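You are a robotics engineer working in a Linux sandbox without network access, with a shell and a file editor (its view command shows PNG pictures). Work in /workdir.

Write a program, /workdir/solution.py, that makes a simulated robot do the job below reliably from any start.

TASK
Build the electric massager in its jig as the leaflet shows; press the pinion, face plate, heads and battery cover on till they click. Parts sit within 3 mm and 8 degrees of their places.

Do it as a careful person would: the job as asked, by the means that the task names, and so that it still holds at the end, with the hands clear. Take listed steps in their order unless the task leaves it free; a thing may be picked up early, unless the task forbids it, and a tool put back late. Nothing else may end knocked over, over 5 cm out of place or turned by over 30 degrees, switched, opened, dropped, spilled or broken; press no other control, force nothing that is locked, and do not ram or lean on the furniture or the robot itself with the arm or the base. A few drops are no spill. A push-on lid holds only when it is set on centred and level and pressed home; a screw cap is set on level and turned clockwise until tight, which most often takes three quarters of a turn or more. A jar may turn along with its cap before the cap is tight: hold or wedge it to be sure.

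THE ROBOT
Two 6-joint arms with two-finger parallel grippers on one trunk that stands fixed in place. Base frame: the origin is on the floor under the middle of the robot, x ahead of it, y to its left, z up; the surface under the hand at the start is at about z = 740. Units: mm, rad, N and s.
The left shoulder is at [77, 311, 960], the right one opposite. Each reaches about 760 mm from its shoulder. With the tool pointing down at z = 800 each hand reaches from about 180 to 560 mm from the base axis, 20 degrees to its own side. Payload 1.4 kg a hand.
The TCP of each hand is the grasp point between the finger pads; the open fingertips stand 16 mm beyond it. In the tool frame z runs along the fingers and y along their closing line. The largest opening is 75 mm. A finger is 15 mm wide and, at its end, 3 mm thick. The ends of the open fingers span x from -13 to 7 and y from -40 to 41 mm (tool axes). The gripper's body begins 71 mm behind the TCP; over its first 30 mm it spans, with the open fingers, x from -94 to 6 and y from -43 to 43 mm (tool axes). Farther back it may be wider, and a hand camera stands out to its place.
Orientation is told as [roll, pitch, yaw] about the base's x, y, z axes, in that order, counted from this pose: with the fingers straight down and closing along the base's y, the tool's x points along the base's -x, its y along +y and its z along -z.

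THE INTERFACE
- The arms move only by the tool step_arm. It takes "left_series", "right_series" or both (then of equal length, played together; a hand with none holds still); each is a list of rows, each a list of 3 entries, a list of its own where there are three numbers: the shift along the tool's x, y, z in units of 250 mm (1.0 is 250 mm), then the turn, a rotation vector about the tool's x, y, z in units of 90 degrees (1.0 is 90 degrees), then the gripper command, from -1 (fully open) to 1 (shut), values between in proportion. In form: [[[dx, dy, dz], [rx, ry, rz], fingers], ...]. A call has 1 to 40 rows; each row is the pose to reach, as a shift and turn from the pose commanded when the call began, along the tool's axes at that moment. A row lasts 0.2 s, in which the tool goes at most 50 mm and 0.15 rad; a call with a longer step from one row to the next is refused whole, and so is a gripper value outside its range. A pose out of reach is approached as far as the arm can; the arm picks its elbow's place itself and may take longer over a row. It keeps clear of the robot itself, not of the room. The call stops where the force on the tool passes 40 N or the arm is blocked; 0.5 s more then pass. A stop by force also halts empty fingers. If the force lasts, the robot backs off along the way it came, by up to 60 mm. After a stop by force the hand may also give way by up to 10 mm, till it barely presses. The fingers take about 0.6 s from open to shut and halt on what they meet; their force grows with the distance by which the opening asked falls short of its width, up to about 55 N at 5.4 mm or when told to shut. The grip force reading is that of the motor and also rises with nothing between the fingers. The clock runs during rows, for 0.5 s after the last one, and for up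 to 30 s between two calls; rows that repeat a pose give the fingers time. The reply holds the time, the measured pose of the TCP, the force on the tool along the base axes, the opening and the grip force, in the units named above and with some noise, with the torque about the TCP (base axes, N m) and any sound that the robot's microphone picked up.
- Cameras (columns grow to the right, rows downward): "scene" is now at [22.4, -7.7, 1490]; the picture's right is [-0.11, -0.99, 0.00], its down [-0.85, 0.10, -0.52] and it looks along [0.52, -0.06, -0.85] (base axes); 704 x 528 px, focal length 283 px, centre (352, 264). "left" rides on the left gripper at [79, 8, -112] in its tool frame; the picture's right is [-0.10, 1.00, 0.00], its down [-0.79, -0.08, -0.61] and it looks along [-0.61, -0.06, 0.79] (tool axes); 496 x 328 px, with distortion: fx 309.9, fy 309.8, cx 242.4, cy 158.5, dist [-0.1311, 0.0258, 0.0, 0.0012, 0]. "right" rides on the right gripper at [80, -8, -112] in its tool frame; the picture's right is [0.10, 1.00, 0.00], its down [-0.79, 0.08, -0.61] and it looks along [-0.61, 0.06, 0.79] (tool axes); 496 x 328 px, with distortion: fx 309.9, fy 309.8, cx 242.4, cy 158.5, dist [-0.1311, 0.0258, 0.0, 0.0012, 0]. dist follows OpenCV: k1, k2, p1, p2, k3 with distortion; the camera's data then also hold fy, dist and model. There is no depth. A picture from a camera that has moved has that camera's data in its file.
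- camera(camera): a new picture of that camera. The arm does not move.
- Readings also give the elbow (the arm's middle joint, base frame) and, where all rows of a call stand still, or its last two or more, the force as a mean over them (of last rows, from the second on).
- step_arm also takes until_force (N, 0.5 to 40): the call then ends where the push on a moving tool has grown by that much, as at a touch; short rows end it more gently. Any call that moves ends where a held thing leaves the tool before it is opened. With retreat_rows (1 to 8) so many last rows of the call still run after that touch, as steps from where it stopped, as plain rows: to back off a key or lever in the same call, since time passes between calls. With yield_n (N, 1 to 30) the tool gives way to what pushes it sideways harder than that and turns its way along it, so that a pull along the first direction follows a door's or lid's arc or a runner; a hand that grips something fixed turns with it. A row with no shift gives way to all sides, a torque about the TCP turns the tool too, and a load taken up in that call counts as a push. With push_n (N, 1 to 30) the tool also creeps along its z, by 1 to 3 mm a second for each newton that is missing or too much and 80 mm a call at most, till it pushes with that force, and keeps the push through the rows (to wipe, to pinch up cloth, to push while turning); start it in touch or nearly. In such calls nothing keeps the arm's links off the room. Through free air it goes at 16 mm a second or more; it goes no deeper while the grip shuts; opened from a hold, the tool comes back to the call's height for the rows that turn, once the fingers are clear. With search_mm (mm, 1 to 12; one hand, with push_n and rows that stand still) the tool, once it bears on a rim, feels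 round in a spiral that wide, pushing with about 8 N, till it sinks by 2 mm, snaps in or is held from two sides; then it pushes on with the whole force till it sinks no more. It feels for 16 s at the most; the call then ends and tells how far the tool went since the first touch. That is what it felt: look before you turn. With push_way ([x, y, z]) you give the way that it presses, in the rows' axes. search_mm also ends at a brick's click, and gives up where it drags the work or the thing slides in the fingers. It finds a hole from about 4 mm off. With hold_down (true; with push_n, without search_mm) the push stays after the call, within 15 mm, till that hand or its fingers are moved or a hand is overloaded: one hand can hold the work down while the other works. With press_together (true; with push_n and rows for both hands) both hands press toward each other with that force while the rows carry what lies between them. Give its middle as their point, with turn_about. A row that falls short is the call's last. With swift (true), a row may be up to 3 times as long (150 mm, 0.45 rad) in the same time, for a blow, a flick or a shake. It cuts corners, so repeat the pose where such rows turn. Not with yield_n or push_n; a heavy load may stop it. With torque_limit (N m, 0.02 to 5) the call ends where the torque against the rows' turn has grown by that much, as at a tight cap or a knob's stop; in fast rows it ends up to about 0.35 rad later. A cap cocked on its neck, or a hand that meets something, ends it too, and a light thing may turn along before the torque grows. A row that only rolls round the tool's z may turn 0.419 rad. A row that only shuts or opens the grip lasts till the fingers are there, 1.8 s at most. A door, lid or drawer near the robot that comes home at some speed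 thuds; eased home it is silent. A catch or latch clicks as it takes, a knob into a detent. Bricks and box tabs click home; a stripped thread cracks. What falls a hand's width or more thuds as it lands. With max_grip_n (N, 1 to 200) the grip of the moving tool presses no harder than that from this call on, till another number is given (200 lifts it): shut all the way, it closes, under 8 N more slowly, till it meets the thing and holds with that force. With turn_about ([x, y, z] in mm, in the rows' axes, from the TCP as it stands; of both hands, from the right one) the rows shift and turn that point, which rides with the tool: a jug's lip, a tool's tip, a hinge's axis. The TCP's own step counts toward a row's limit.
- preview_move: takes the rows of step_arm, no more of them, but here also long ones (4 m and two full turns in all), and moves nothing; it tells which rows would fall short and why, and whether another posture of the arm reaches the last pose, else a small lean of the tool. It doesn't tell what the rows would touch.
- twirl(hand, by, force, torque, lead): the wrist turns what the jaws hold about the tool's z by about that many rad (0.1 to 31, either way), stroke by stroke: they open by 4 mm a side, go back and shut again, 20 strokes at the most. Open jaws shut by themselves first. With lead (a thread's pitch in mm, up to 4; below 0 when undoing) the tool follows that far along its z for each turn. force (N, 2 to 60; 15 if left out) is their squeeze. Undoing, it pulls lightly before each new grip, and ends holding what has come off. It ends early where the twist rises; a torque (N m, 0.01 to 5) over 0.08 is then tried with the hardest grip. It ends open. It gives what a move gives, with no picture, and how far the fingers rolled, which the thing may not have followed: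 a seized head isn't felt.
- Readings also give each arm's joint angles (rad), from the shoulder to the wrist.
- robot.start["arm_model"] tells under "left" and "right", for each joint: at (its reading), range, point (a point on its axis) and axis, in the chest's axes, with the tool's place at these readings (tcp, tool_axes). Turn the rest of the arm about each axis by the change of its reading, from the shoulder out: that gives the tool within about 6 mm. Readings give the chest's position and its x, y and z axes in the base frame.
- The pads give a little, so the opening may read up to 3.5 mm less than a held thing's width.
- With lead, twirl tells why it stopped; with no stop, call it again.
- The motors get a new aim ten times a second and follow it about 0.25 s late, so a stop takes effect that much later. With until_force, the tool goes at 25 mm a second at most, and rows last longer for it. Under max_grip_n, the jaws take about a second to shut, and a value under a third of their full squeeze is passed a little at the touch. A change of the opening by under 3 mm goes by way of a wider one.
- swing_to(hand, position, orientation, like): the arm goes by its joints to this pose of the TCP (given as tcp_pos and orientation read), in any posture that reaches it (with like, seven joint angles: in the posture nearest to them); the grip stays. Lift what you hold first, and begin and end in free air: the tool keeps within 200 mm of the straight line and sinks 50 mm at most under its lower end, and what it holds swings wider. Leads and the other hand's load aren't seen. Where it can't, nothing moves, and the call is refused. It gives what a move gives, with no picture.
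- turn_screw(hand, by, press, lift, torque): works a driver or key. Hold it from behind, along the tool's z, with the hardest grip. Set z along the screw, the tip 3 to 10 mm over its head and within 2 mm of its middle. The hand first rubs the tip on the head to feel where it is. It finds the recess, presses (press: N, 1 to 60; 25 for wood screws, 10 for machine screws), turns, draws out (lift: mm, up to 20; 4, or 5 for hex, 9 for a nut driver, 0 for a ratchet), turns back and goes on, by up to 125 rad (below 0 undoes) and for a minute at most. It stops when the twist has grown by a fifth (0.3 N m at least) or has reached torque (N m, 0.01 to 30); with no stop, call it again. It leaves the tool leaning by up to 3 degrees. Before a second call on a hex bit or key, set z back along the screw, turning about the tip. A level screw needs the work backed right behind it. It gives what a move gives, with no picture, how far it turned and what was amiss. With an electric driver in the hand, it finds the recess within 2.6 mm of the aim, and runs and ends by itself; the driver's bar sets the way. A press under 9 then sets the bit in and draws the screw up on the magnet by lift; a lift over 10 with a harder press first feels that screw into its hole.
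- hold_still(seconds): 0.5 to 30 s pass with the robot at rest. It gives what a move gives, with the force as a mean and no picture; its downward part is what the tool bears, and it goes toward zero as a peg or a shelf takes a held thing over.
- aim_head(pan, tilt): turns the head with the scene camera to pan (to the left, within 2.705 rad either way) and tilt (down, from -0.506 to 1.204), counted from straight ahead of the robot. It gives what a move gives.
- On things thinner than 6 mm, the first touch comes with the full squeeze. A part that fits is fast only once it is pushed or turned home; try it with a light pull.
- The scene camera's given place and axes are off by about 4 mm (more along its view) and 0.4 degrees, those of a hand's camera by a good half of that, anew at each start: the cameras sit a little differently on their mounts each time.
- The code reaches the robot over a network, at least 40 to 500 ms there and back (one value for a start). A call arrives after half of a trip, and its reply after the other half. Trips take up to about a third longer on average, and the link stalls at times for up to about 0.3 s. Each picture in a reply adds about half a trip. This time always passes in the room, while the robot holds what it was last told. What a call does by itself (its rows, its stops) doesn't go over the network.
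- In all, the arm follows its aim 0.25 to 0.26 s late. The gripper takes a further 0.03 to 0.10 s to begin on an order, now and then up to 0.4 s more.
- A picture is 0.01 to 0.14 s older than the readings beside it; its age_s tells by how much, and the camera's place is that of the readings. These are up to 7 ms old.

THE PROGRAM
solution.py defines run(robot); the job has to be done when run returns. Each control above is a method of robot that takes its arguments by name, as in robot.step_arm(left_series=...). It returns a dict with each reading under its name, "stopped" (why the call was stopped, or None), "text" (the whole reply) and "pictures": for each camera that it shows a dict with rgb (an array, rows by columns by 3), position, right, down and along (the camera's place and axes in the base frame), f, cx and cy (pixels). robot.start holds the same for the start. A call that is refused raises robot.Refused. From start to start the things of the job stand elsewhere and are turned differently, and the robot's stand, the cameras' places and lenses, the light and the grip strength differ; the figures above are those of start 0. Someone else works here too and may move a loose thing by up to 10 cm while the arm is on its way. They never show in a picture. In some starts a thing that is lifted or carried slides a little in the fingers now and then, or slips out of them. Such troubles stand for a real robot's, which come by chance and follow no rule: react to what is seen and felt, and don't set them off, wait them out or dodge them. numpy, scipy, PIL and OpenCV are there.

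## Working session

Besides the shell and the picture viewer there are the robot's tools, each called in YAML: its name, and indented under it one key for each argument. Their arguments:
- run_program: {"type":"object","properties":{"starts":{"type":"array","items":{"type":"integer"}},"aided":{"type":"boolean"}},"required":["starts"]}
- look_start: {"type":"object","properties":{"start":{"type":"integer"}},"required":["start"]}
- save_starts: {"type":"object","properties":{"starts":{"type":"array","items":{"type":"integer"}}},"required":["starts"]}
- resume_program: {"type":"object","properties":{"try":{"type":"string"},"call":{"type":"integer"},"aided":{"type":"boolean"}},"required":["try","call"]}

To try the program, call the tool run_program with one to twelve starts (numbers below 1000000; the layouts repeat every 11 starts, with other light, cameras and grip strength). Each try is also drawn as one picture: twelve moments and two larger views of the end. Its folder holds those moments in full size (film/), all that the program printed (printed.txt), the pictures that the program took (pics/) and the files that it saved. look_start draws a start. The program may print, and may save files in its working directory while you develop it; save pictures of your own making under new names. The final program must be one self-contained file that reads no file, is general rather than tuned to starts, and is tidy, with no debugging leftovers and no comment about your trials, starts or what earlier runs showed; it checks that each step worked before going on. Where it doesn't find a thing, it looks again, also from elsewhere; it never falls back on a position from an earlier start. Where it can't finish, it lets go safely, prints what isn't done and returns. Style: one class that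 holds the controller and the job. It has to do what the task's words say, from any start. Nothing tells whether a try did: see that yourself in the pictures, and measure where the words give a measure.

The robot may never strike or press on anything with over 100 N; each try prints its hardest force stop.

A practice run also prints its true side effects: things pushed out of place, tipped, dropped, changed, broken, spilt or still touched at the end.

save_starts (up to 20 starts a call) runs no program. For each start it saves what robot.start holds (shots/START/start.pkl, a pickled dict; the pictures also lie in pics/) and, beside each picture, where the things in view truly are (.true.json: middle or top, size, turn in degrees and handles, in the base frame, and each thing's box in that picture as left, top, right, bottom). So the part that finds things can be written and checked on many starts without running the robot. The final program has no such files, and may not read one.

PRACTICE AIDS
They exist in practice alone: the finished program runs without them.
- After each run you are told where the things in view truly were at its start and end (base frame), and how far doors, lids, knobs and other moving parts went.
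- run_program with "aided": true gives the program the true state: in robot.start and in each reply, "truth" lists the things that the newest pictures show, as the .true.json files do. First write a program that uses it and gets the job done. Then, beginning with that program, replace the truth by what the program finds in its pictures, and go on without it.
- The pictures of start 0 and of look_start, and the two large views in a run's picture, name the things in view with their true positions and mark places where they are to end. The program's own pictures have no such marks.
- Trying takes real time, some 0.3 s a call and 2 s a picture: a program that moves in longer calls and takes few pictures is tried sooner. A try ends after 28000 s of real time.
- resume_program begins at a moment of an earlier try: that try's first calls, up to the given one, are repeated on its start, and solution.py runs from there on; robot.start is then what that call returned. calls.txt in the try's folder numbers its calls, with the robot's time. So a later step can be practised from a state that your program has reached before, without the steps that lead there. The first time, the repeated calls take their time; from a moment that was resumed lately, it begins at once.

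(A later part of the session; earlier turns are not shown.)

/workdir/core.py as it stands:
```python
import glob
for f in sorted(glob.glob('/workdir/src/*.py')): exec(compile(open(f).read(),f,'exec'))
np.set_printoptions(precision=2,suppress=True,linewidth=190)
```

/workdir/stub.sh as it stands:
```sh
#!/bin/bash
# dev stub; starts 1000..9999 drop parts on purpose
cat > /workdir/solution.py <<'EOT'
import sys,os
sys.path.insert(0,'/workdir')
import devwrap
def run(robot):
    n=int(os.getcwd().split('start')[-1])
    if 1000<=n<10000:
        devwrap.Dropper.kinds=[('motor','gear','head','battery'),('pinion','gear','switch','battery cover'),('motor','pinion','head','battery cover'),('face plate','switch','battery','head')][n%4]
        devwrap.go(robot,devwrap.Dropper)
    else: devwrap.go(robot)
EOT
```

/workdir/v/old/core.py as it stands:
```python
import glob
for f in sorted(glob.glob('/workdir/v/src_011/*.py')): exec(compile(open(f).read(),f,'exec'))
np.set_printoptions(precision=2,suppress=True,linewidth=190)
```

```bash
cd /workdir && ./stub.sh && cat ev.py && sed -n 1,200p devwrap.py
```

```text
"""events of runs: python3 ev.py 'runs/017_*' [pattern]"""
import sys,glob,re
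pat=sys.argv[2] if len(sys.argv)>2 else r'SETBACK|INCOMPLETE|pop|RECOVER|DRAG|tapped|lay out|False (left|right)'
for d in sorted(glob.glob(sys.argv[1]),key=lambda d:int(d.split('start')[-1])):
    L=open(d+'/trace.txt').read().split('\n')
    print('==',d,'swing',sum('SWINGING' in l for l in L),'tries',sum(' try ' in l for l in L),'misses',sum('grasp miss' in l for l in L))
    for l in L:
        if re.search(pat,l): print('  ',l[:190])
import re,core,pickle,time,os,traceback,sys
from core import *
import truth as T
KIND={'nylon gear':GEAR,'switch module':SWITCH,'battery pack':BATTERY,'small motor':MOTOR,'brass pinion':PINION,'massage head':HEAD,'battery cover':COVER,'face plate':PLATE}
class Recorder:
    def __init__(s,robot):
        s.robot=robot;s.start=robot.start;s.Refused=robot.Refused;s.f=open('rec.pkl','wb');s.n=0;pickle.dump(('start',{},robot.start),s.f)
    def __getattr__(s,name):
        def call(**kw):
            r=getattr(s.robot,name)(**kw);s.n+=1;s.last=r;pickle.dump((name,kw,r),s.f);s.f.flush();return r
        return call
def records(folder):
    with open(folder+'/rec.pkl','rb') as f:
        while True:
            try: yield pickle.load(f)
            except EOFError: return
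class Done(Exception): pass
class Replay:
    def __init__(s,folder):
        s.it=records(folder);s.start=next(s.it)[2];s.n=0;s.Refused=RuntimeError
    def __getattr__(s,name):
        def call(**kw):
            try: n,k,r=next(s.it)
            except StopIteration: raise Done('end of record')
            s.n+=1
            if n!=name or k.get('camera')!=kw.get('camera'): raise Done(f'diverged at {s.n}: {name} vs {n}')
            return r
        return call
def fmt(w):
    if isinstance(w,np.ndarray) and w.shape==(6,): w=np.r_[w[:3],np.degrees(w[3:])]
    if isinstance(w,(np.ndarray,list,tuple)): return '['+' '.join(fmt(x) for x in (w.tolist() if isinstance(w,np.ndarray) else w))+']'
    if isinstance(w,(float,np.floating)): return f'{w:.2f}' if abs(w)<1 else f'{w:.1f}'
    return str(w)
def overlay(view,items,scale=3,size=420,pad=25):
    im=cv2.resize(view.rgb.astype(np.uint8)[...,::-1],None,fx=scale,fy=scale,interpolation=cv2.INTER_CUBIC);allp=[]
    for form,frame in items:
        e,seen=visible_edges(view,form,frame)
        allp.append(project(view,carry(frame,e[:,:3])));e=e[seen]
        if not len(e): continue
        px,al,ac=edges_in_picture(view,e,frame)
        off,w=nearest_edges(edge_profiles(view,px,al,ac,e[:,9],3),1.0)
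        for p,o,ww in zip(px,off,w):
            col=(0,255,0) if abs(o)<0.6 and ww>0.3 else (0,0,255) if ww>0.3 else (255,128,0)
            cv2.circle(im,tuple(np.round(((p+.5)*scale-.5)*16).astype(int)),14,col,-1,cv2.LINE_AA,4)
    if pad is not None:
        p=allp[0];a=np.maximum((p.min(0)-pad)*scale,0).astype(int);b=np.maximum((p.max(0)+pad)*scale,a+9).astype(int)
        if a[0]<im.shape[1]-5 and a[1]<im.shape[0]-5: im=im[a[1]:b[1],a[0]:b[0]]
    if view.rgb.shape[0]==328: im=im[::-1,::-1]
    k=size/max(im.shape[:2]);return cv2.resize(im,None,fx=k,fy=k,interpolation=cv2.INTER_AREA if k<1 else cv2.INTER_CUBIC)
class Dev(MassagerBuilder):
    out='.'
    def trace(s,*words,text=False,views=None,found=None,form=None,when=True):
        if not when: return
        if words[0]=='RECOVER':
            a=words[1];words=('RECOVER',a.held.part.name,a.gap,a.held.width,s.tool(a)[:3,3])
        extra=''
        if text: extra=' | '+' / '.join(l for l in s.reply['text'].split('\n') if not re.match(r'(left|right)_[a-z_ ]+:|time_s|chest|head pan|(left|right) joints allow',l))
        with open(s.out+'/trace.txt','a') as f: print(f"{s.robot.n:3d} t{s.reply['time_s']:.0f}",*map(fmt,words),extra,file=f)
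        if views:
            os.makedirs(s.out+'/ov',exist_ok=True)
            for k,v in enumerate(views): cv2.imwrite(f'{s.out}/ov/{s.robot.n:03d}_{k}.jpg',overlay(v,[(form,found.frame)]+([(JIG,s.jig)] if form is not JIG else [])))
def go(robot,cls=Dev):
    t0=time.time();c0=time.process_time();r=Recorder(robot)
    try: cls(r).build()
    except Exception: print(traceback.format_exc()[-900:])
    print('calls',r.n,'real %.0f cpu %.0f'%(time.time()-t0,time.process_time()-c0))
class SyncTest(Dev):
    def build(s):
        for arm in s.arms:
            s.park(arm);s.trace('parked',((arm.aim-arm.angles)*1000).tolist())
            for k in range(2):
                # a false belief about the aim, as after a stop
                arm.aim=arm.aim+np.array([0.01,-0.015,0.02,0.01,0,0.02]);arm.aim_known=False;arm.parked=False
                s.travel(arm,pose(arm.base+[330,0,-100],leaning(0.2,0.4)));s.trace('there',((arm.aim-arm.angles)*1000).tolist())
                s.park(arm);s.trace('parked',((arm.aim-arm.angles)*1000).tolist())
        print(open('trace.txt').read())
class Dropper(Dev):
    """drops each of the kinds once from the top of its climb"""
    done=()
    kinds=()
    def insert(s,plan,seat):
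        arm,part=plan.arm,plan.thing.part
        if part.name not in s.done and part.name in s.kinds:
            s.done+=(part.name,)
            up=s.climb(arm,s.tool(arm));s.follow(arm,up)
            s.trace('DROP',part.name,s.tool(arm)[:3,3])
            arm.asked_gap=plan.hold.width+10
            held,arm.held=arm.held,None
            s.follow(arm,[pose([0,15,0])@up[-1]@pose(0*Z,turn(Y*0.25))],12.0)
            held.frame=s.tool(arm)@held.in_tool;s.forget(held);s.dropped.add(part.name)
            raise Setback('dropped on purpose')
        super().insert(plan,seat)
class Scatter(Dev):
    """drops every part somewhere, then records views of them (aided: with the truth)"""
    def dump(s,view,tag):
        s.views.append(dict(n=s.robot.n,tag=tag,rgb=view.rgb.astype('uint8'),frame=view.frame,focal=view.focal,centre=view.centre,lens=view.lens,tool=view.tool,gap=view.gap,side=view.arm.side,
              other=(s.tool(s.other(view.arm)),s.other(view.arm).gap),jig=s.jig,leaflet=s.leaflet,things=[],truth=s.robot.last.get('truth')))
    def build(s):
        s.views=[];rng=np.random.default_rng(int(os.getcwd().split('start')[-1]));s.prepare();drops=[]
        for thing in list(s.things):
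            try:
                s.measured={};s.tried=[]
                spots,free=s.free_spots(thing)
                far=np.min([np.linalg.norm((spots-d[1])[:,:2],axis=1) for d in drops]+[np.full(len(spots),100)],0)
                cost=np.abs(np.min([np.linalg.norm((spots-a.base)[:,:2],axis=1) for a in s.arms],0)-420)/3-np.minimum(free,60)-far+np.linalg.norm(spots-thing.frame[:3,3],axis=1)/8
                plan=s.best_move(thing,thing.frame,upright(spots[np.argmin(cost)],yaw_of(thing.frame)))
                if not plan: continue
                s.pick(plan);arm=plan.arm;goal=raised(plan.goal@plan.grasp,115)
                tilts=[nudged(goal,np.r_[0,0,0,rng.normal(0,0.45,2),0]) for _ in range(12)]
                goal=next((t for t in tilts if ease_of(arm,t)>0.2),goal)
                s.travel(arm,goal);arm.held=None;s.set_gap(arm,plan.hold.width+12)
                drops.append((thing.part.name,plan.goal[:3,3],np.degrees(tilt_of(goal@thing.in_tool))));s.trace('DROP',*drops[-1]);s.forget(thing)
            except Setback as e: s.trace('SETBACK',e);s.recover()
        seen={}
        def stock(view,*a):
            s.dump(view,'far')
            for t in s.robot.last.get('truth') or []: seen[t['name'],round(t['centre'][0]/6),round(t['centre'][1]/6)]=t
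        s.take_stock=stock;s.search(lambda:len(s.views)>=14,s.jig[:3,3]-[100,0,0],300)
        for t in seen.values():
            if t['name'] not in KIND: continue
            place=np.array([*t['centre'][:2],TABLE+8]);arm=s.nearest_arm(pose(place));heading=np.arctan2(*(place-arm.base)[1::-1])
            for lean,h,sw in ((0.7,45,rng.uniform(-0.6,0.6)),(0.4,45,rng.uniform(-0.9,0.9))):
                tool=pose(place+Z*(h+10),leaning(heading+sw,lean))
                if ease_of(arm,tool)>0 and s.hand_room(arm,tool,40,None)>8:
                    with contextlib.suppress(Setback): s.go(arm,tool,{COVER.name:68,BATTERY.name:54}.get(KIND[t['name']].name,40));s.dump(s.look(arm),t['name'])
        for arm in s.arms: s.park(arm)
        pickle.dump(s.views,open('views.pkl','wb'));pickle.dump(drops,open('drops.pkl','wb'))
class GripTest(Dev):
    """grips the pinion at many depths"""
    cur=None
    def set_gap(s,arm,gap):
        if gap==0 and s.cur is not None:
            tool=s.tool(arm);f=s.cur.frame;ahead=unit(tool[:3,2]*[1,1,0]);d=carry(tool,FINGER_APEX)-f[:3,3]
            super().set_gap(arm,gap)
            s.trace('GRIP',np.degrees(np.pi-tilt_of(tool)),d@ahead,d@np.cross(Z,ahead),d[2],f[2,3]-TABLE,arm.gap)
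        else: super().set_gap(arm,gap)
    def build(s):
        rng=np.random.default_rng(int(os.getcwd().split('start')[-1]));s.prepare()
        for k in range(22):
            try:
                if not s.search(lambda:s.loose(PINION),s.last_seen,90,PINION): break
                s.tried=[];s.cur=thing=s.loose(PINION)[0]
                PINION.grips=[grip(12,rng.uniform(3.3,7.8),aheads=(rng.uniform(0.5,6.5),),leeway=2.2)]
                plan=s.best_plan(PINION,s.jig@PINION.seats[0])
                if not plan: continue
                if is_tipped(thing.frame): s.cur=None;s.carry_out(plan);continue
                s.pick(plan);arm=plan.arm;s.lift(arm);s.trace('LIFTED',arm.gap)
                s.descend(arm,raised(thing.taken_at,1));s.sink(arm,3)
                thing.frame=settled(thing.part,s.tool(arm)@thing.in_tool);s.let_go(arm,thing.width+PICK_PLAY)
            except Setback as e: s.trace('SETBACK',e);s.recover()
        for arm in s.arms: s.park(arm)
```

View /workdir/runs/024_start75/film.png

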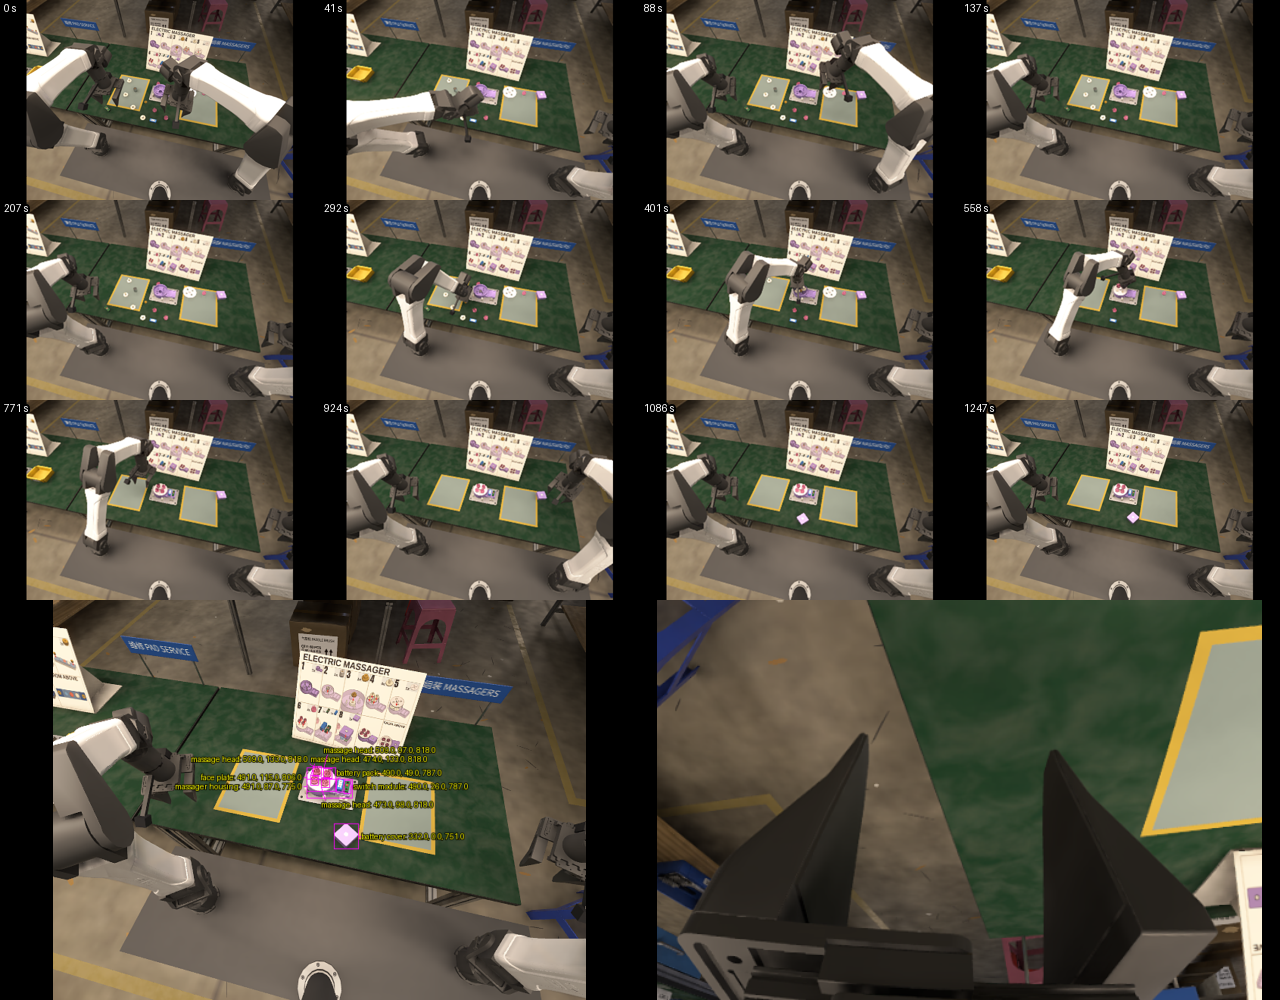

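run_program:
  starts: [68,75,72,73]

```text
start 68: the program ran to its end; ended at 1005 s after 408 calls; force stops 0; side effects: none; picture: runs/026_start68/film.png
truly, at the start (base frame, mm): small motor middle [524.0, 222.0, 760.0], turned -76.0 degrees; nylon gear middle [736.0, 376.0, 753.0], turned 104.0 degrees; nylon gear middle [587.0, 309.0, 753.0], turned 170.0 degrees; nylon gear middle [385.0, 62.0, 753.0], turned -16.0 degrees; nylon gear middle [441.0, 270.0, 753.0], turned -8.0 degrees; battery pack middle [509.0, -53.0, 749.0], turned -65.0 degrees; brass pinion middle [699.0, 185.0, 746.0], turned -21.0 degrees; face plate middle [650.0, -95.0, 749.0], turned 134.0 degrees; massage head middle [382.0, -15.0, 752.0], turned -8.0 degrees; massage head middle [546.0, -152.0, 752.0], turned 136.0 degrees; massage head middle [479.0, -120.0, 752.0], turned 33.0 degrees; massage head middle [464.0, 4.0, 752.0], turned 166.0 degrees; battery cover middle [496.0, -286.0, 751.0], turned 23.0 degrees; massager housing middle [590.0, 86.0, 775.0], turned -90.0 degrees
truly, at the end (base frame, mm): battery pack middle [509.0, -53.0, 749.0], turned -65.0 degrees; switch module middle [650.0, 485.0, 749.0], turned 12.0 degrees; face plate middle [591.0, 115.0, 806.0], turned -90.0 degrees; massage head middle [574.0, 133.0, 818.0], turned 42.0 degrees; massage head middle [573.0, 97.0, 818.0], turned 137.0 degrees; massage head middle [609.0, 97.0, 818.0], turned 74.0 degrees; massage head middle [609.0, 133.0, 818.0], turned -94.0 degrees; battery cover middle [496.0, -286.0, 751.0], turned 23.0 degrees
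Not fitted: switch, battery, battery cover.
calls 408 real 1482 cpu 95

start 75: the program ran to its end; ended at 1403 s after 529 calls; force stops 0; side effects: none; picture: runs/026_start75/film.png
truly, at the start (base frame, mm): small motor middle [483.0, 294.0, 760.0], turned 92.0 degrees; nylon gear middle [557.0, 368.0, 753.0], turned 163.0 degrees; nylon gear middle [295.0, 185.0, 753.0], turned -8.0 degrees; nylon gear middle [434.0, 351.0, 753.0], turned 157.0 degrees; nylon gear middle [352.0, 270.0, 753.0], turned 120.0 degrees; battery pack middle [287.0, 116.0, 749.0], turned -1.0 degrees; switch module middle [302.0, 428.0, 749.0], turned -28.0 degrees; brass pinion middle [408.0, 198.0, 746.0], turned -176.0 degrees; face plate middle [551.0, -83.0, 749.0], turned 174.0 degrees; massage head middle [360.0, 124.0, 752.0], turned 118.0 degrees; massage head middle [324.0, 42.0, 752.0], turned -30.0 degrees; massage head middle [572.0, 148.0, 752.0], turned 173.0 degrees; massage head middle [562.0, -183.0, 752.0], turned 162.0 degrees; battery cover middle [569.0, -296.0, 751.0], turned -75.0 degrees; massager housing middle [490.0, 86.0, 775.0], turned -90.0 degrees
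truly, at the end (base frame, mm): battery pack middle [491.0, 49.0, 787.0], turned 89.0 degrees; switch module middle [490.0, 26.0, 787.0], turned -91.0 degrees; face plate middle [491.0, 115.0, 806.0], turned 179.0 degrees; massage head middle [509.0, 97.0, 818.0], turned 78.0 degrees; massage head middle [509.0, 133.0, 818.0], turned 70.0 degrees; massage head middle [474.0, 133.0, 818.0], turned 144.0 degrees; massage head middle [473.0, 97.0, 818.0], turned 162.0 degrees; battery cover middle [337.0, -3.0, 751.0], turned -135.0 degrees; massager housing middle [491.0, 86.0, 775.0], turned -90.0 degrees
Not fitted: battery cover.
calls 529 real 2079 cpu 307

start 72: the program ran to its end; ended at 903 s after 444 calls; force stops 0; side effects: none; picture: runs/026_start72/film.png
truly, at the start (base frame, mm): small motor middle [570.0, 105.0, 760.0], turned -58.0 degrees; nylon gear middle [673.0, 39.0, 753.0], turned 91.0 degrees; nylon gear middle [593.0, 249.0, 753.0], turned 11.0 degrees; nylon gear middle [505.0, 370.0, 753.0], turned -166.0 degrees; nylon gear middle [431.0, 111.0, 753.0], turned -163.0 degrees; battery pack middle [635.0, -26.0, 749.0], turned -60.0 degrees; switch module middle [460.0, 180.0, 749.0], turned -151.0 degrees; brass pinion middle [672.0, 178.0, 746.0], turned 81.0 degrees; face plate middle [362.0, -289.0, 749.0], turned 102.0 degrees; massage head middle [461.0, 13.0, 752.0], turned 169.0 degrees; massage head middle [442.0, -87.0, 752.0], turned 102.0 degrees; massage head middle [647.0, -110.0, 752.0], turned 104.0 degrees; massage head middle [549.0, -227.0, 752.0], turned -70.0 degrees; battery cover middle [380.0, -398.0, 751.0], turned -156.0 degrees; massager housing middle [540.0, -64.0, 775.0],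 turned -90.0 degrees
truly, at the end (base frame, mm): face plate middle [541.0, -35.0, 806.0], turned 179.0 degrees; massage head middle [559.0, -53.0, 818.0], turned 98.0 degrees; massage head middle [559.0, -17.0, 818.0], turned 92.0 degrees; massage head middle [523.0, -53.0, 818.0], turned 123.0 degrees; massage head middle [523.0, -17.0, 818.0], turned -81.0 degrees; battery cover middle [540.0, -112.0, 790.0], turned -91.0 degrees
A click is missing after the battery cover, although all was pressed again.
The massager is built.
calls 444 real 1554 cpu 58

start 73: the program ran to its end; ended at 648 s after 308 calls; force stops 0; side effects: none; picture: runs/026_start73/film.png
truly, at the start (base frame, mm): small motor middle [381.0, 58.0, 760.0], turned -34.0 degrees; nylon gear middle [598.0, 112.0, 753.0], turned 113.0 degrees; nylon gear middle [474.0, 88.0, 753.0], turned -77.0 degrees; nylon gear middle [476.0, 305.0, 753.0], turned 115.0 degrees; nylon gear middle [410.0, 116.0, 753.0], turned -48.0 degrees; battery pack middle [406.0, -38.0, 749.0], turned 118.0 degrees; switch module middle [503.0, 1.0, 749.0], turned -116.0 degrees; brass pinion middle [595.0, -2.0, 746.0], turned -50.0 degrees; face plate middle [422.0, -191.0, 749.0], turned 88.0 degrees; massage head middle [563.0, -239.0, 752.0], turned -51.0 degrees; massage head middle [527.0, -532.0, 752.0], turned -117.0 degrees; massage head middle [589.0, -339.0, 752.0], turned 64.0 degrees; massage head middle [523.0, -375.0, 752.0], turned -10.0 degrees; battery cover middle [371.0, -494.0, 751.0], turned -96.0 degrees; massager housing middle [540.0, -114.0, 775.0], turned -90.0 degrees
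truly, at the end (base frame, mm): nylon gear middle [523.0, -67.0, 800.0], turned 63.0 degrees; nylon gear middle [559.0, -103.0, 800.0], turned -88.0 degrees; nylon gear middle [523.0, -103.0, 800.0], turned 145.0 degrees; nylon gear middle [559.0, -67.0, 800.0], turned -58.0 degrees; brass pinion middle [541.0, -85.0, 793.0], turned -55.0 degrees; face plate middle [541.0, -85.0, 806.0], turned 89.0 degrees; massage head middle [559.0, -67.0, 818.0], turned -50.0 degrees; massage head middle [523.0, -103.0, 818.0], turned -7.0 degrees; massage head middle [559.0, -103.0, 818.0], turned 54.0 degrees; massage head middle [523.0, -67.0, 818.0], turned -19.0 degrees; battery cover middle [540.0, -162.0, 789.0], turned 90.0 degrees
The massager is built.
calls 308 real 1050 cpu 51
```

```bash
cd /workdir && python3 ev.py 'runs/026_*' 'SETBACK|INCOMPLETE|pop|RECOVER|DRAG|tapped|lay out|False (left|right)|found|calibrated'
```

```text
== runs/026_start68 swing 4 tries 11 misses 23
    19 t48 calibrated 6 [0.10 0.47 -0.20 -2.8 0.51 0.66 -0.06 0.23 0.16] [-18.4 3.4 5.6] [-1.1 -0.81 1.1 0.03 -0.00 -0.01] [585.0 117.7 740.0] 0.19 
    32 t91 calibrated 6 [0.14 -0.44 0.39 2.0 0.48 -1.3 0.26 0.13 0.03] [7.1 3.3 -1.3] [-2.5 1.1 4.6 0.00 -0.01 -0.02] [586.9 117.2 740.0] 0.41 
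    40 t117 found 14 1 
   126 t312 PLAN gear False left 12 [47.0 47.0] False [14.0 14.5] 2.8 [723.9 378.9] [490.0 320.0] [0.00 0.00] 
   140 t347 SETBACK the hand doesn't get to the gear 
   143 t353 PLAN gear False left 12 [50.0 50.0] False [9.9 10.7] 2.7 [735.8 380.7] [490.0 320.0] [0.00 0.00] 
   174 t423 PLAN face plate False right 16 [35.0 35.0] False [11.4 12.4] 2.9 [644.8 -91.6] [410.0 120.0] [0.00 0.00] 
   282 t692 PLAN switch False left 42 [40.0 40.0] False [9.0 10.0] 2.0 [641.3 487.8] [390.0 20.0] [0.00 0.00] 
   287 t710 SETBACK the switch isn't where it was 
   292 t720 PLAN switch False left 42 [40.0 40.0] False [9.0 10.0] 2.0 [641.2 493.6] [390.0 20.0] [0.00 0.00] 
   296 t731 SETBACK the switch isn't where it was 
   301 t742 PLAN switch False left 42 [40.0 40.0] False [9.0 10.0] 2.0 [641.4 493.4] [390.0 20.0] [0.00 0.00] 
   305 t753 SETBACK the switch isn't where it was 
   310 t764 PLAN switch False left 42 [40.0 40.0] False [9.0 10.0] 1.9 [641.5 493.7] [390.0 20.0] [0.00 0.00] 
   314 t775 SETBACK the switch isn't where it was 
   319 t786 PLAN switch False left 42 [40.0 40.0] False [9.0 10.0] 1.9 [641.6 493.7] [390.0 20.0] [0.00 0.00] 
   323 t797 SETBACK the switch isn't where it was 
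   328 t808 PLAN switch False left 42 [40.0 40.0] False [9.0 10.0] 1.9 [641.3 493.7] [390.0 20.0] [0.00 0.00] 
   332 t818 SETBACK the switch isn't where it was 
   337 t829 PLAN switch False left 42 [40.0 40.0] False [9.0 10.0] 1.8 [641.7 493.5] [390.0 20.0] [0.00 0.00] 
   341 t840 SETBACK the switch isn't where it was 
   346 t851 PLAN switch False left 42 [40.0 40.0] False [9.0 10.0] 1.8 [641.7 493.1] [390.0 20.0] [0.00 0.00] 
   350 t862 SETBACK the switch isn't where it was 
   355 t873 PLAN switch False left 42 [40.0 40.0] False [9.0 10.0] 1.8 [641.2 493.7] [390.0 20.0] [0.00 0.00] 
   359 t884 SETBACK the switch isn't where it was 
   364 t895 PLAN switch False left 42 [40.0 40.0] False [9.0 10.0] 1.7 [641.5 493.7] [390.0 20.0] [0.00 0.00] 
   368 t906 SETBACK the switch isn't where it was 
   373 t917 PLAN switch False left 42 [40.0 40.0] False [9.0 10.0] 1.7 [641.6 493.6] [390.0 20.0] [0.00 0.00] 
   377 t928 SETBACK the switch isn't where it was 
   382 t939 PLAN switch False left 42 [40.0 40.0] False [9.0 10.0] 1.7 [641.6 493.8] [390.0 20.0] [0.00 0.00] 
   386 t950 SETBACK the switch isn't where it was 
   391 t960 PLAN switch False left 42 [40.0 40.0] False [9.0 10.0] 1.7 [641.6 493.8] [390.0 20.0] [0.00 0.00] 
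   395 t972 SETBACK the switch isn't where it was 
   400 t983 PLAN switch False left 42 [40.0 40.0] False [9.0 10.0] 1.6 [641.7 493.3] [390.0 20.0] [0.00 0.00] 
   404 t994 SETBACK the switch isn't where it was 
== runs/026_start72 swing 3 tries 19 misses 26
    19 t42 calibrated 6 [-0.08 -0.11 0.20 3.2 -1.2 1.4 -0.04 0.17 0.11] [12.8 -3.7 -0.99] [-0.97 -1.0 2.1 0.04 -0.00 -0.01] [541.1 -35.2 740.0] 0.01 
    32 t80 calibrated 6 [-0.20 -0.32 1.1 1.2 -0.98 -4.3 0.24 0.06 -0.07] [11.0 -0.04 2.3] [1.6 -0.27 -1.1 0.01 -0.01 -0.01] [541.1 -34.2 740.0] 0.08 
    44 t123 found 14 1 
    44 t123 lay out battery True 
    44 t123 PLAN battery False right 18 [35.0 35.0] False [2.2 14.4] 2.9 [635.0 -31.0] [490.0 -280.0] [0.00 0.00] 
   342 t723 HEARD pop 
   350 t739 tapped battery cover [0.09 0.02 0.71] [-3.7 -1.7 6.1] 3 
   351 t740 tapped battery cover [0.09 0.01 0.12] [0.00 0.50 8.4] 6 
   353 t742 HEARD pop 
   362 t764 tapped face plate [0.48 -0.17 -0.96] [-2.4 1.7 3.1] 3 
   363 t766 tapped face plate [0.26 0.13 -2.4] [-0.80 -0.80 8.0] 6 
   364 t767 tapped face plate [-0.24 -0.35 -3.8] [0.00 0.50 13.2] 9 
   365 t768 tapped face plate [-0.83 -0.53 -5.3] [0.60 -0.60 15.1] 12 
   366 t769 tapped face plate [-2.3 0.02 -7.0] [-1.3 1.0 17.9] 15 
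   372 t786 SETBACK the housing isn't seen 
   382 t801 tapped head [0.50 -0.10 -0.23] [-5.1 -2.5 3.6] 3 
   383 t802 tapped head [0.50 0.39 -1.2] [-0.90 0.30 7.3] 6 
   384 t803 tapped head [0.98 -0.50 -2.8] [-5.1 -1.7 8.8] 9 
   385 t804 tapped head [0.77 -1.0 -3.9] [-2.9 -0.90 12.0] 12 
   386 t806 tapped head [0.99 -0.02 -5.1] [-1.6 -1.8 17.1] 15 
   396 t821 tapped head [3.0 1.4 -0.33] [-0.40 0.30 4.4] 3 
   397 t822 tapped head [3.4 1.2 -1.8] [0.40 -0.20 8.5] 6 
   398 t823 tapped head [3.8 0.96 -3.1] [-1.9 -0.60 10.3] 9 
   399 t824 tapped head [3.4 0.75 -4.1] [-2.1 -1.7 14.0] 12 
   400 t826 tapped head [3.4 0.54 -5.1] [-0.80 -0.10 17.9] 15 
   410 t841 tapped head [2.1 -0.30 0.18] [-0.40 -0.40 4.3] 3 
   411 t842 tapped head [3.4 -0.69 -1.2] [-0.90 0.20 8.2] 6 
   412 t843 tapped head [4.4 -0.99 -2.0] [1.3 -0.40 10.9] 9 
   413 t844 tapped head [4.4 -0.80 -3.4] [0.90 0.60 12.9] 12 
   414 t846 tapped head [4.0 -0.81 -4.7] [0.10 0.20 18.2] 15 
   424 t861 tapped battery cover [1.1 -0.03 1.1] [1.6 1.8 6.0] 3 
   425 t862 tapped battery cover [0.88 -0.43 -0.07] [-1.1 -0.60 7.4] 6 
   427 t864 HEARD pop 
   436 t887 tapped face plate [-0.08 -0.08 -1.2] [-2.3 1.3 5.0] 3 
   437 t888 tapped face plate [-0.09 0.32 -2.0] [1.2 -1.5 6.1] 6 
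   438 t890 tapped face plate [-0.29 0.53 -3.3] [1.1 -1.0 12.6] 9 
   439 t891 tapped face plate [-1.2 1.1 -5.3] [-0.10 0.20 14.3] 12 
   440 t892 tapped face plate [-2.2 1.2 -7.0] [-0.50 0.40 17.3] 15 
== runs/026_start73 swing 5 tries 15 misses 20
    19 t43 calibrated 6 [-0.13 -0.48 0.18 3.3 -2.8 -0.40 0.10 0.36 0.18] [8.2 -4.5 -3.0] [0.59 0.24 3.0 0.01 0.01 -0.01] [536.3 -82.0 740.0] -0.24 
    32 t82 calibrated 6 [0.47 0.25 1.1 -2.1 2.1 -2.3 -0.23 0.17 0.02] [-6.5 5.7 7.7] [1.5 0.90 1.6 -0.03 0.00 0.01] [538.7 -82.3 740.0] -0.23 
    47 t126 found 14 1 
== runs/026_start75 swing 4 tries 14 misses 28
    19 t47 calibrated 6 [0.23 0.62 2.0 -0.63 2.7 -1.3 -0.11 0.62 0.33] [7.5 7.0 10.8] [-2.2 -0.72 4.6 0.05 -0.00 -0.02] [486.7 113.4 740.0] -0.55 
    32 t88 calibrated 6 [-0.42 0.51 -1.0 -5.1 0.25 2.3 0.11 0.10 0.25] [-28.8 -1.7 2.7] [-4.4 -2.6 6.0 -0.05 -0.00 0.01] [488.7 115.5 740.0] -0.08 
    84 t249 found 13 1 
   306 t699 PLAN battery False left 18 [25.0 25.0] False [13.4 10.2] 2.4 [283.8 117.8] [350.0 -40.0] [0.00 0.00] 
   341 t784 SETBACK the battery cover isn't where it was 
   348 t806 PLAN battery cover False right 56 [44.0 46.0] False [3.9 15.0] 2.0 [564.1 -297.8] [554.4 -294.2] [180.0 90.0] 
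   363 t840 SETBACK the hand doesn't get to the battery cover 
   368 t859 PLAN battery cover False right 54 [24.0 24.0] False [8.4 9.4] 2.3 [572.6 -298.0] [310.0 60.0] [180.0 180.0] 
   370 t873 SETBACK the battery cover doesn't lie as it was thought to 
   373 t882 PLAN battery cover False right 54 [20.0 20.0] False [15.0 15.0] 2.5 [575.9 -298.3] [310.0 60.0] [0.00 0.00] 
   389 t923 SETBACK the battery cover doesn't lie as it was thought to 
   392 t932 PLAN battery cover False left 56 [42.9 46.0] False [8.2 8.8] 2.4 [307.4 59.1] [312.5 68.3] [178.9 90.0] 
   395 t946 SETBACK the battery cover doesn't lie as it was thought to 
   404 t972 SETBACK the battery cover doesn't lie as it was thought to 
   407 t982 PLAN battery cover False left 54 [44.1 46.0] False [3.6 15.0] 2.3 [305.2 60.9] [303.3 71.3] [178.8 90.0] 
   409 t999 INCOMPLETE None 65.8  | left hand out of reach, approached as far as the arm can: row 39 (row 39: the arm would meet the robot's body; short by 5.0 mm and 0.0 rad)
   410 t1000 INCOMPLETE None 65.8  | left hand out of reach, approached as far as the arm can: row 1 (row 1: the arm would meet the robot's body; short by 15.0 mm and 0.017 rad)
   414 t1010 INCOMPLETE None 65.8  | left hand out of reach, approached as far as the arm can: row 7 (row 7: the arm would meet the robot's body; short by 14.0 mm and 0.0 rad)
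   415 t1012 INCOMPLETE None 65.8  | left hand out of reach, approached as far as the arm can: row 2 (row 2: the arm would meet the robot's body; short by 7.0 mm and 0.017 rad)
   415 t1012 SETBACK the left arm fell short 
   418 t1016 PLAN battery cover False right 56 [44.3 46.0] False [5.1 15.0] 2.3 [306.4 62.4] [304.6 52.2] [179.6 90.0] 
   423 t1034 SETBACK the battery cover isn't where it was 
   451 t1124 PLAN battery cover False left 56 [25.0 25.0] False [15.0 4.4] 2.5 [308.9 58.8] [330.0 0.00] [0.00 0.00] 
   467 t1173 SETBACK the battery cover isn't where it was 
   484 t1237 PLAN battery cover False right 54 [44.0 46.0] False [3.9 15.0] 2.3 [334.0 -6.3] [328.8 -15.3] [180.0 90.0] 
   486 t1248 SETBACK the battery cover isn't where it was 
   525 t1388 SETBACK the battery cover doesn't lie as it was thought to 
```

```bash
cd /workdir && awk '$1>=279 && $1<=296' runs/026_start68/trace.txt | cut -c1-200; echo; awk '$1>=336 && $1<=353' runs/026_start72/trace.txt | cut -c1-200; echo; awk '$1>=338 && $1<=392' runs/026_start75/trace.txt | cut -c1-170 | head -50; cat rp.py
```

```text
279 t686 HEARD snap 
279 t686 pressed [-0.59 -0.47 -5.2] [0.10 0.40 12.9] 10 
279 t686 release 8.0 
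282 t692 PLAN switch False left 42 [40.0 40.0] False [9.0 10.0] 2.0 [641.3 487.8] [390.0 20.0] [0.00 0.00] 
285 t706 sight switch 0.44 0.33 136 [3.3 0.70 2.0 0.02 -0.03 -0.90] 
287 t710 sight switch 0.28 0.33 136 [2.3 0.77 -1.6 0.05 -0.00 1.2] 
287 t710 SETBACK the switch isn't where it was 
292 t720 new switch [641.2 493.6] 0.56 [] 
292 t720 PLAN switch False left 42 [40.0 40.0] False [9.0 10.0] 2.0 [641.2 493.6] [390.0 20.0] [0.00 0.00] 
294 t727 sight switch 0.44 0.33 136 [4.2 -4.4 1.6 0.06 -0.02 -1.1] 
296 t731 sight switch 0.28 0.33 136 [3.2 0.19 -1.4 -0.01 -0.01 -0.09] 
296 t731 SETBACK the switch isn't where it was 

336 t715 urged [2.5 0.30 6.7] [3.0 1.0 8.2] 
337 t717 pressed [1.4 -0.17 6.1] [-1.2 -0.70 8.2] 6 
338 t718 pressed [1.6 -1.7 5.0] [2.1 -0.20 11.5] 10 
339 t719 pressed [0.34 -2.9 -0.36] [0.80 -0.90 13.7] 14 
340 t720 HEARD snap 
340 t720 pressed [-0.71 -2.5 -2.1] [-1.3 -0.40 18.3] 18 
340 t720 release 8.0 
342 t723 HEARD pop 
350 t739 HEARD snap 
350 t739 tapped battery cover [0.09 0.02 0.71] [-3.7 -1.7 6.1] 3 
351 t740 tapped battery cover [0.09 0.01 0.12] [0.00 0.50 8.4] 6 
353 t742 HEARD pop 

338 t773 rests at [0.40 -0.28 0.35 0.40 0.25 0.02] 0.77 
338 t773 PLAN battery cover True right 56 [40.0 40.0] 167 [15.0 8.7] 2.5 [538.3 -304.8] [488.6 38.3] [0.00 0.00] 
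341 t784 sight battery cover 0.28 0.48 170 [12.9 0.09 -1.5 -0.23 -0.05 -1.0] 
341 t784 SETBACK the battery cover isn't where it was 
346 t795 odd [548.0 -319.1] 0.30 0.45 179.3 
348 t806 odd [569.0 -270.3] 0.76 0.46 179.7 
348 t806 FALLEN battery cover [564.3 -297.8 761.9] [-0.00 -0.00 -1.00] 
348 t806 PLAN battery cover False right 56 [44.0 46.0] False [3.9 15.0] 2.0 [564.1 -297.8] [554.4 -294.2] [180.0 90.0] 
350 t819 sight battery cover 0.67 0.42 213 [3.3 1.3 -6.1 0.25 0.35 0.17] 
352 t828 sight battery cover 0.58 0.22 213 [2.2 0.68 -1.2 -0.36 0.57 -0.12] 
352 t828 grasp miss [-0.50 0.11 -10.2 -0.33 0.43 0.01] 
354 t831 sight battery cover 0.58 0.22 213 [1.4 0.43 -0.15 -0.25 0.18 -0.16] 
354 t831 grasp miss [-0.92 0.36 -10.2 0.20 -0.10 -0.38] 
356 t834 sight battery cover 0.58 0.22 213 [2.9 0.85 -0.45 -0.00 0.09 0.04] 
356 t834 grasp miss [-1.0 0.05 -10.2 0.07 -0.07 -0.16] 
358 t837 sight battery cover 0.57 0.22 213 [2.9 0.59 -0.47 -0.39 0.01 0.04] 
358 t837 grasp miss [0.88 -0.09 -10.6 0.19 -0.06 -0.29] 
360 t840 SWINGING [1.4 0.69 2.6 0.12 -0.45 0.04] 
361 t840 SWINGING [0.26 0.36 2.0 -0.48 -0.19 0.08] 
362 t840 SWINGING [-1.7 -0.04 -2.1 0.00 0.63 0.04] 
363 t840 sight battery cover 0.35 0.22 184 [5.8 0.15 -0.66 -1.5 -0.47 -1.7] 
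363 t840 grasp miss [-5.4 -3.7 -12.5 0.30 3.3 -2.1] 
363 t840 SETBACK the hand doesn't get to the battery cover 
368 t859 odd [548.0 -290.3] 0.58 0.53 178.7 
368 t859 FALLEN battery cover [572.6 -297.8 762.1] [0.00 -0.02 -1.00] 
368 t859 PLAN battery cover False right 54 [24.0 24.0] False [8.4 9.4] 2.3 [572.6 -298.0] [310.0 60.0] [180.0 180.0] 
370 t873 sight battery cover 1.4 0.42 137 [3.3 -0.27 -23.4 174.3 44.3 0.17] 
370 t873 SETBACK the battery cover doesn't lie as it was thought to 
373 t882 PLAN battery cover False right 54 [20.0 20.0] False [15.0 15.0] 2.5 [575.9 -298.3] [310.0 60.0] [0.00 0.00] 
375 t888 sight battery cover 0.72 0.42 142 [0.93 1.4 0.39 0.06 0.03 0.31] 
377 t896 sight battery cover 0.88 0.33 163 [-0.00 0.59 -0.93 -0.09 -0.03 -0.20] 
377 t896 grasp miss [0.53 1.1 2.5 0.02 -0.29 -0.14] 
379 t900 sight battery cover 0.85 0.33 163 [0.10 -0.22 -0.03 0.02 0.00 0.08] 
379 t900 grasp miss [-1.5 -0.35 -0.32 -0.07 0.04 -0.19] 
380 t901 gripped 53.0 57.5 
383 t911 set down [308.2 59.6 740.6] 740.5 [-0.10 0.90 3.7] 
387 t916 sight battery cover 0.90 0.33 145 [0.41 -0.01 2.0 -0.02 0.20 -0.09] 
387 t916 PLAN battery cover True right 56 [40.0 40.0] 167 [15.0 8.7] 2.5 [308.6 59.6] [488.6 38.3] [0.00 0.00] 
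389 t923 sight battery cover 0.90 0.42 205 [-1.2 -0.45 20.8 -147.6 -101.3 -0.02] 
389 t923 SETBACK the battery cover doesn't lie as it was thought to 
392 t932 PLAN battery cover False left 56 [42.9 46.0] False [8.2 8.8] 2.4 [307.4 59.1] [312.5 68.3] [178.9 90.0] 
"""helpers: picture of record n"""
from devwrap import *
def recs(folder): return list(records(folder))
def pic(R,n):
    while R[n][0]!='camera': n+=1
    name,kw,r=R[n];return r['pictures'][kw['camera']]
def show(folder,ns,cols=3,path='/workdir/v/m.png',scale=1.0,crop=(0,0,704,528)):
    import mont
    R=recs(folder);ims=[]
    for n in ns:
        im=np.ascontiguousarray(np.asarray(pic(R,n)['rgb'],np.uint8)[::-1,::-1,::-1][crop[1]:crop[3],crop[0]:crop[2]]);cv2.putText(im,str(n),(3,14),0,0.5,(0,255,255),1);ims.append(cv2.resize(im,None,fx=scale,fy=scale))
    mont.mont(ims,path,cols,flip=False)
if __name__=='__main__':
    z=sys.argv[1]=='-z';a=sys.argv[1+z:]
    show(a[0],[int(x) for x in a[1:]],*((4,'/workdir/v/m.png',1.6,(140,128,360,328)) if z else ()))
```

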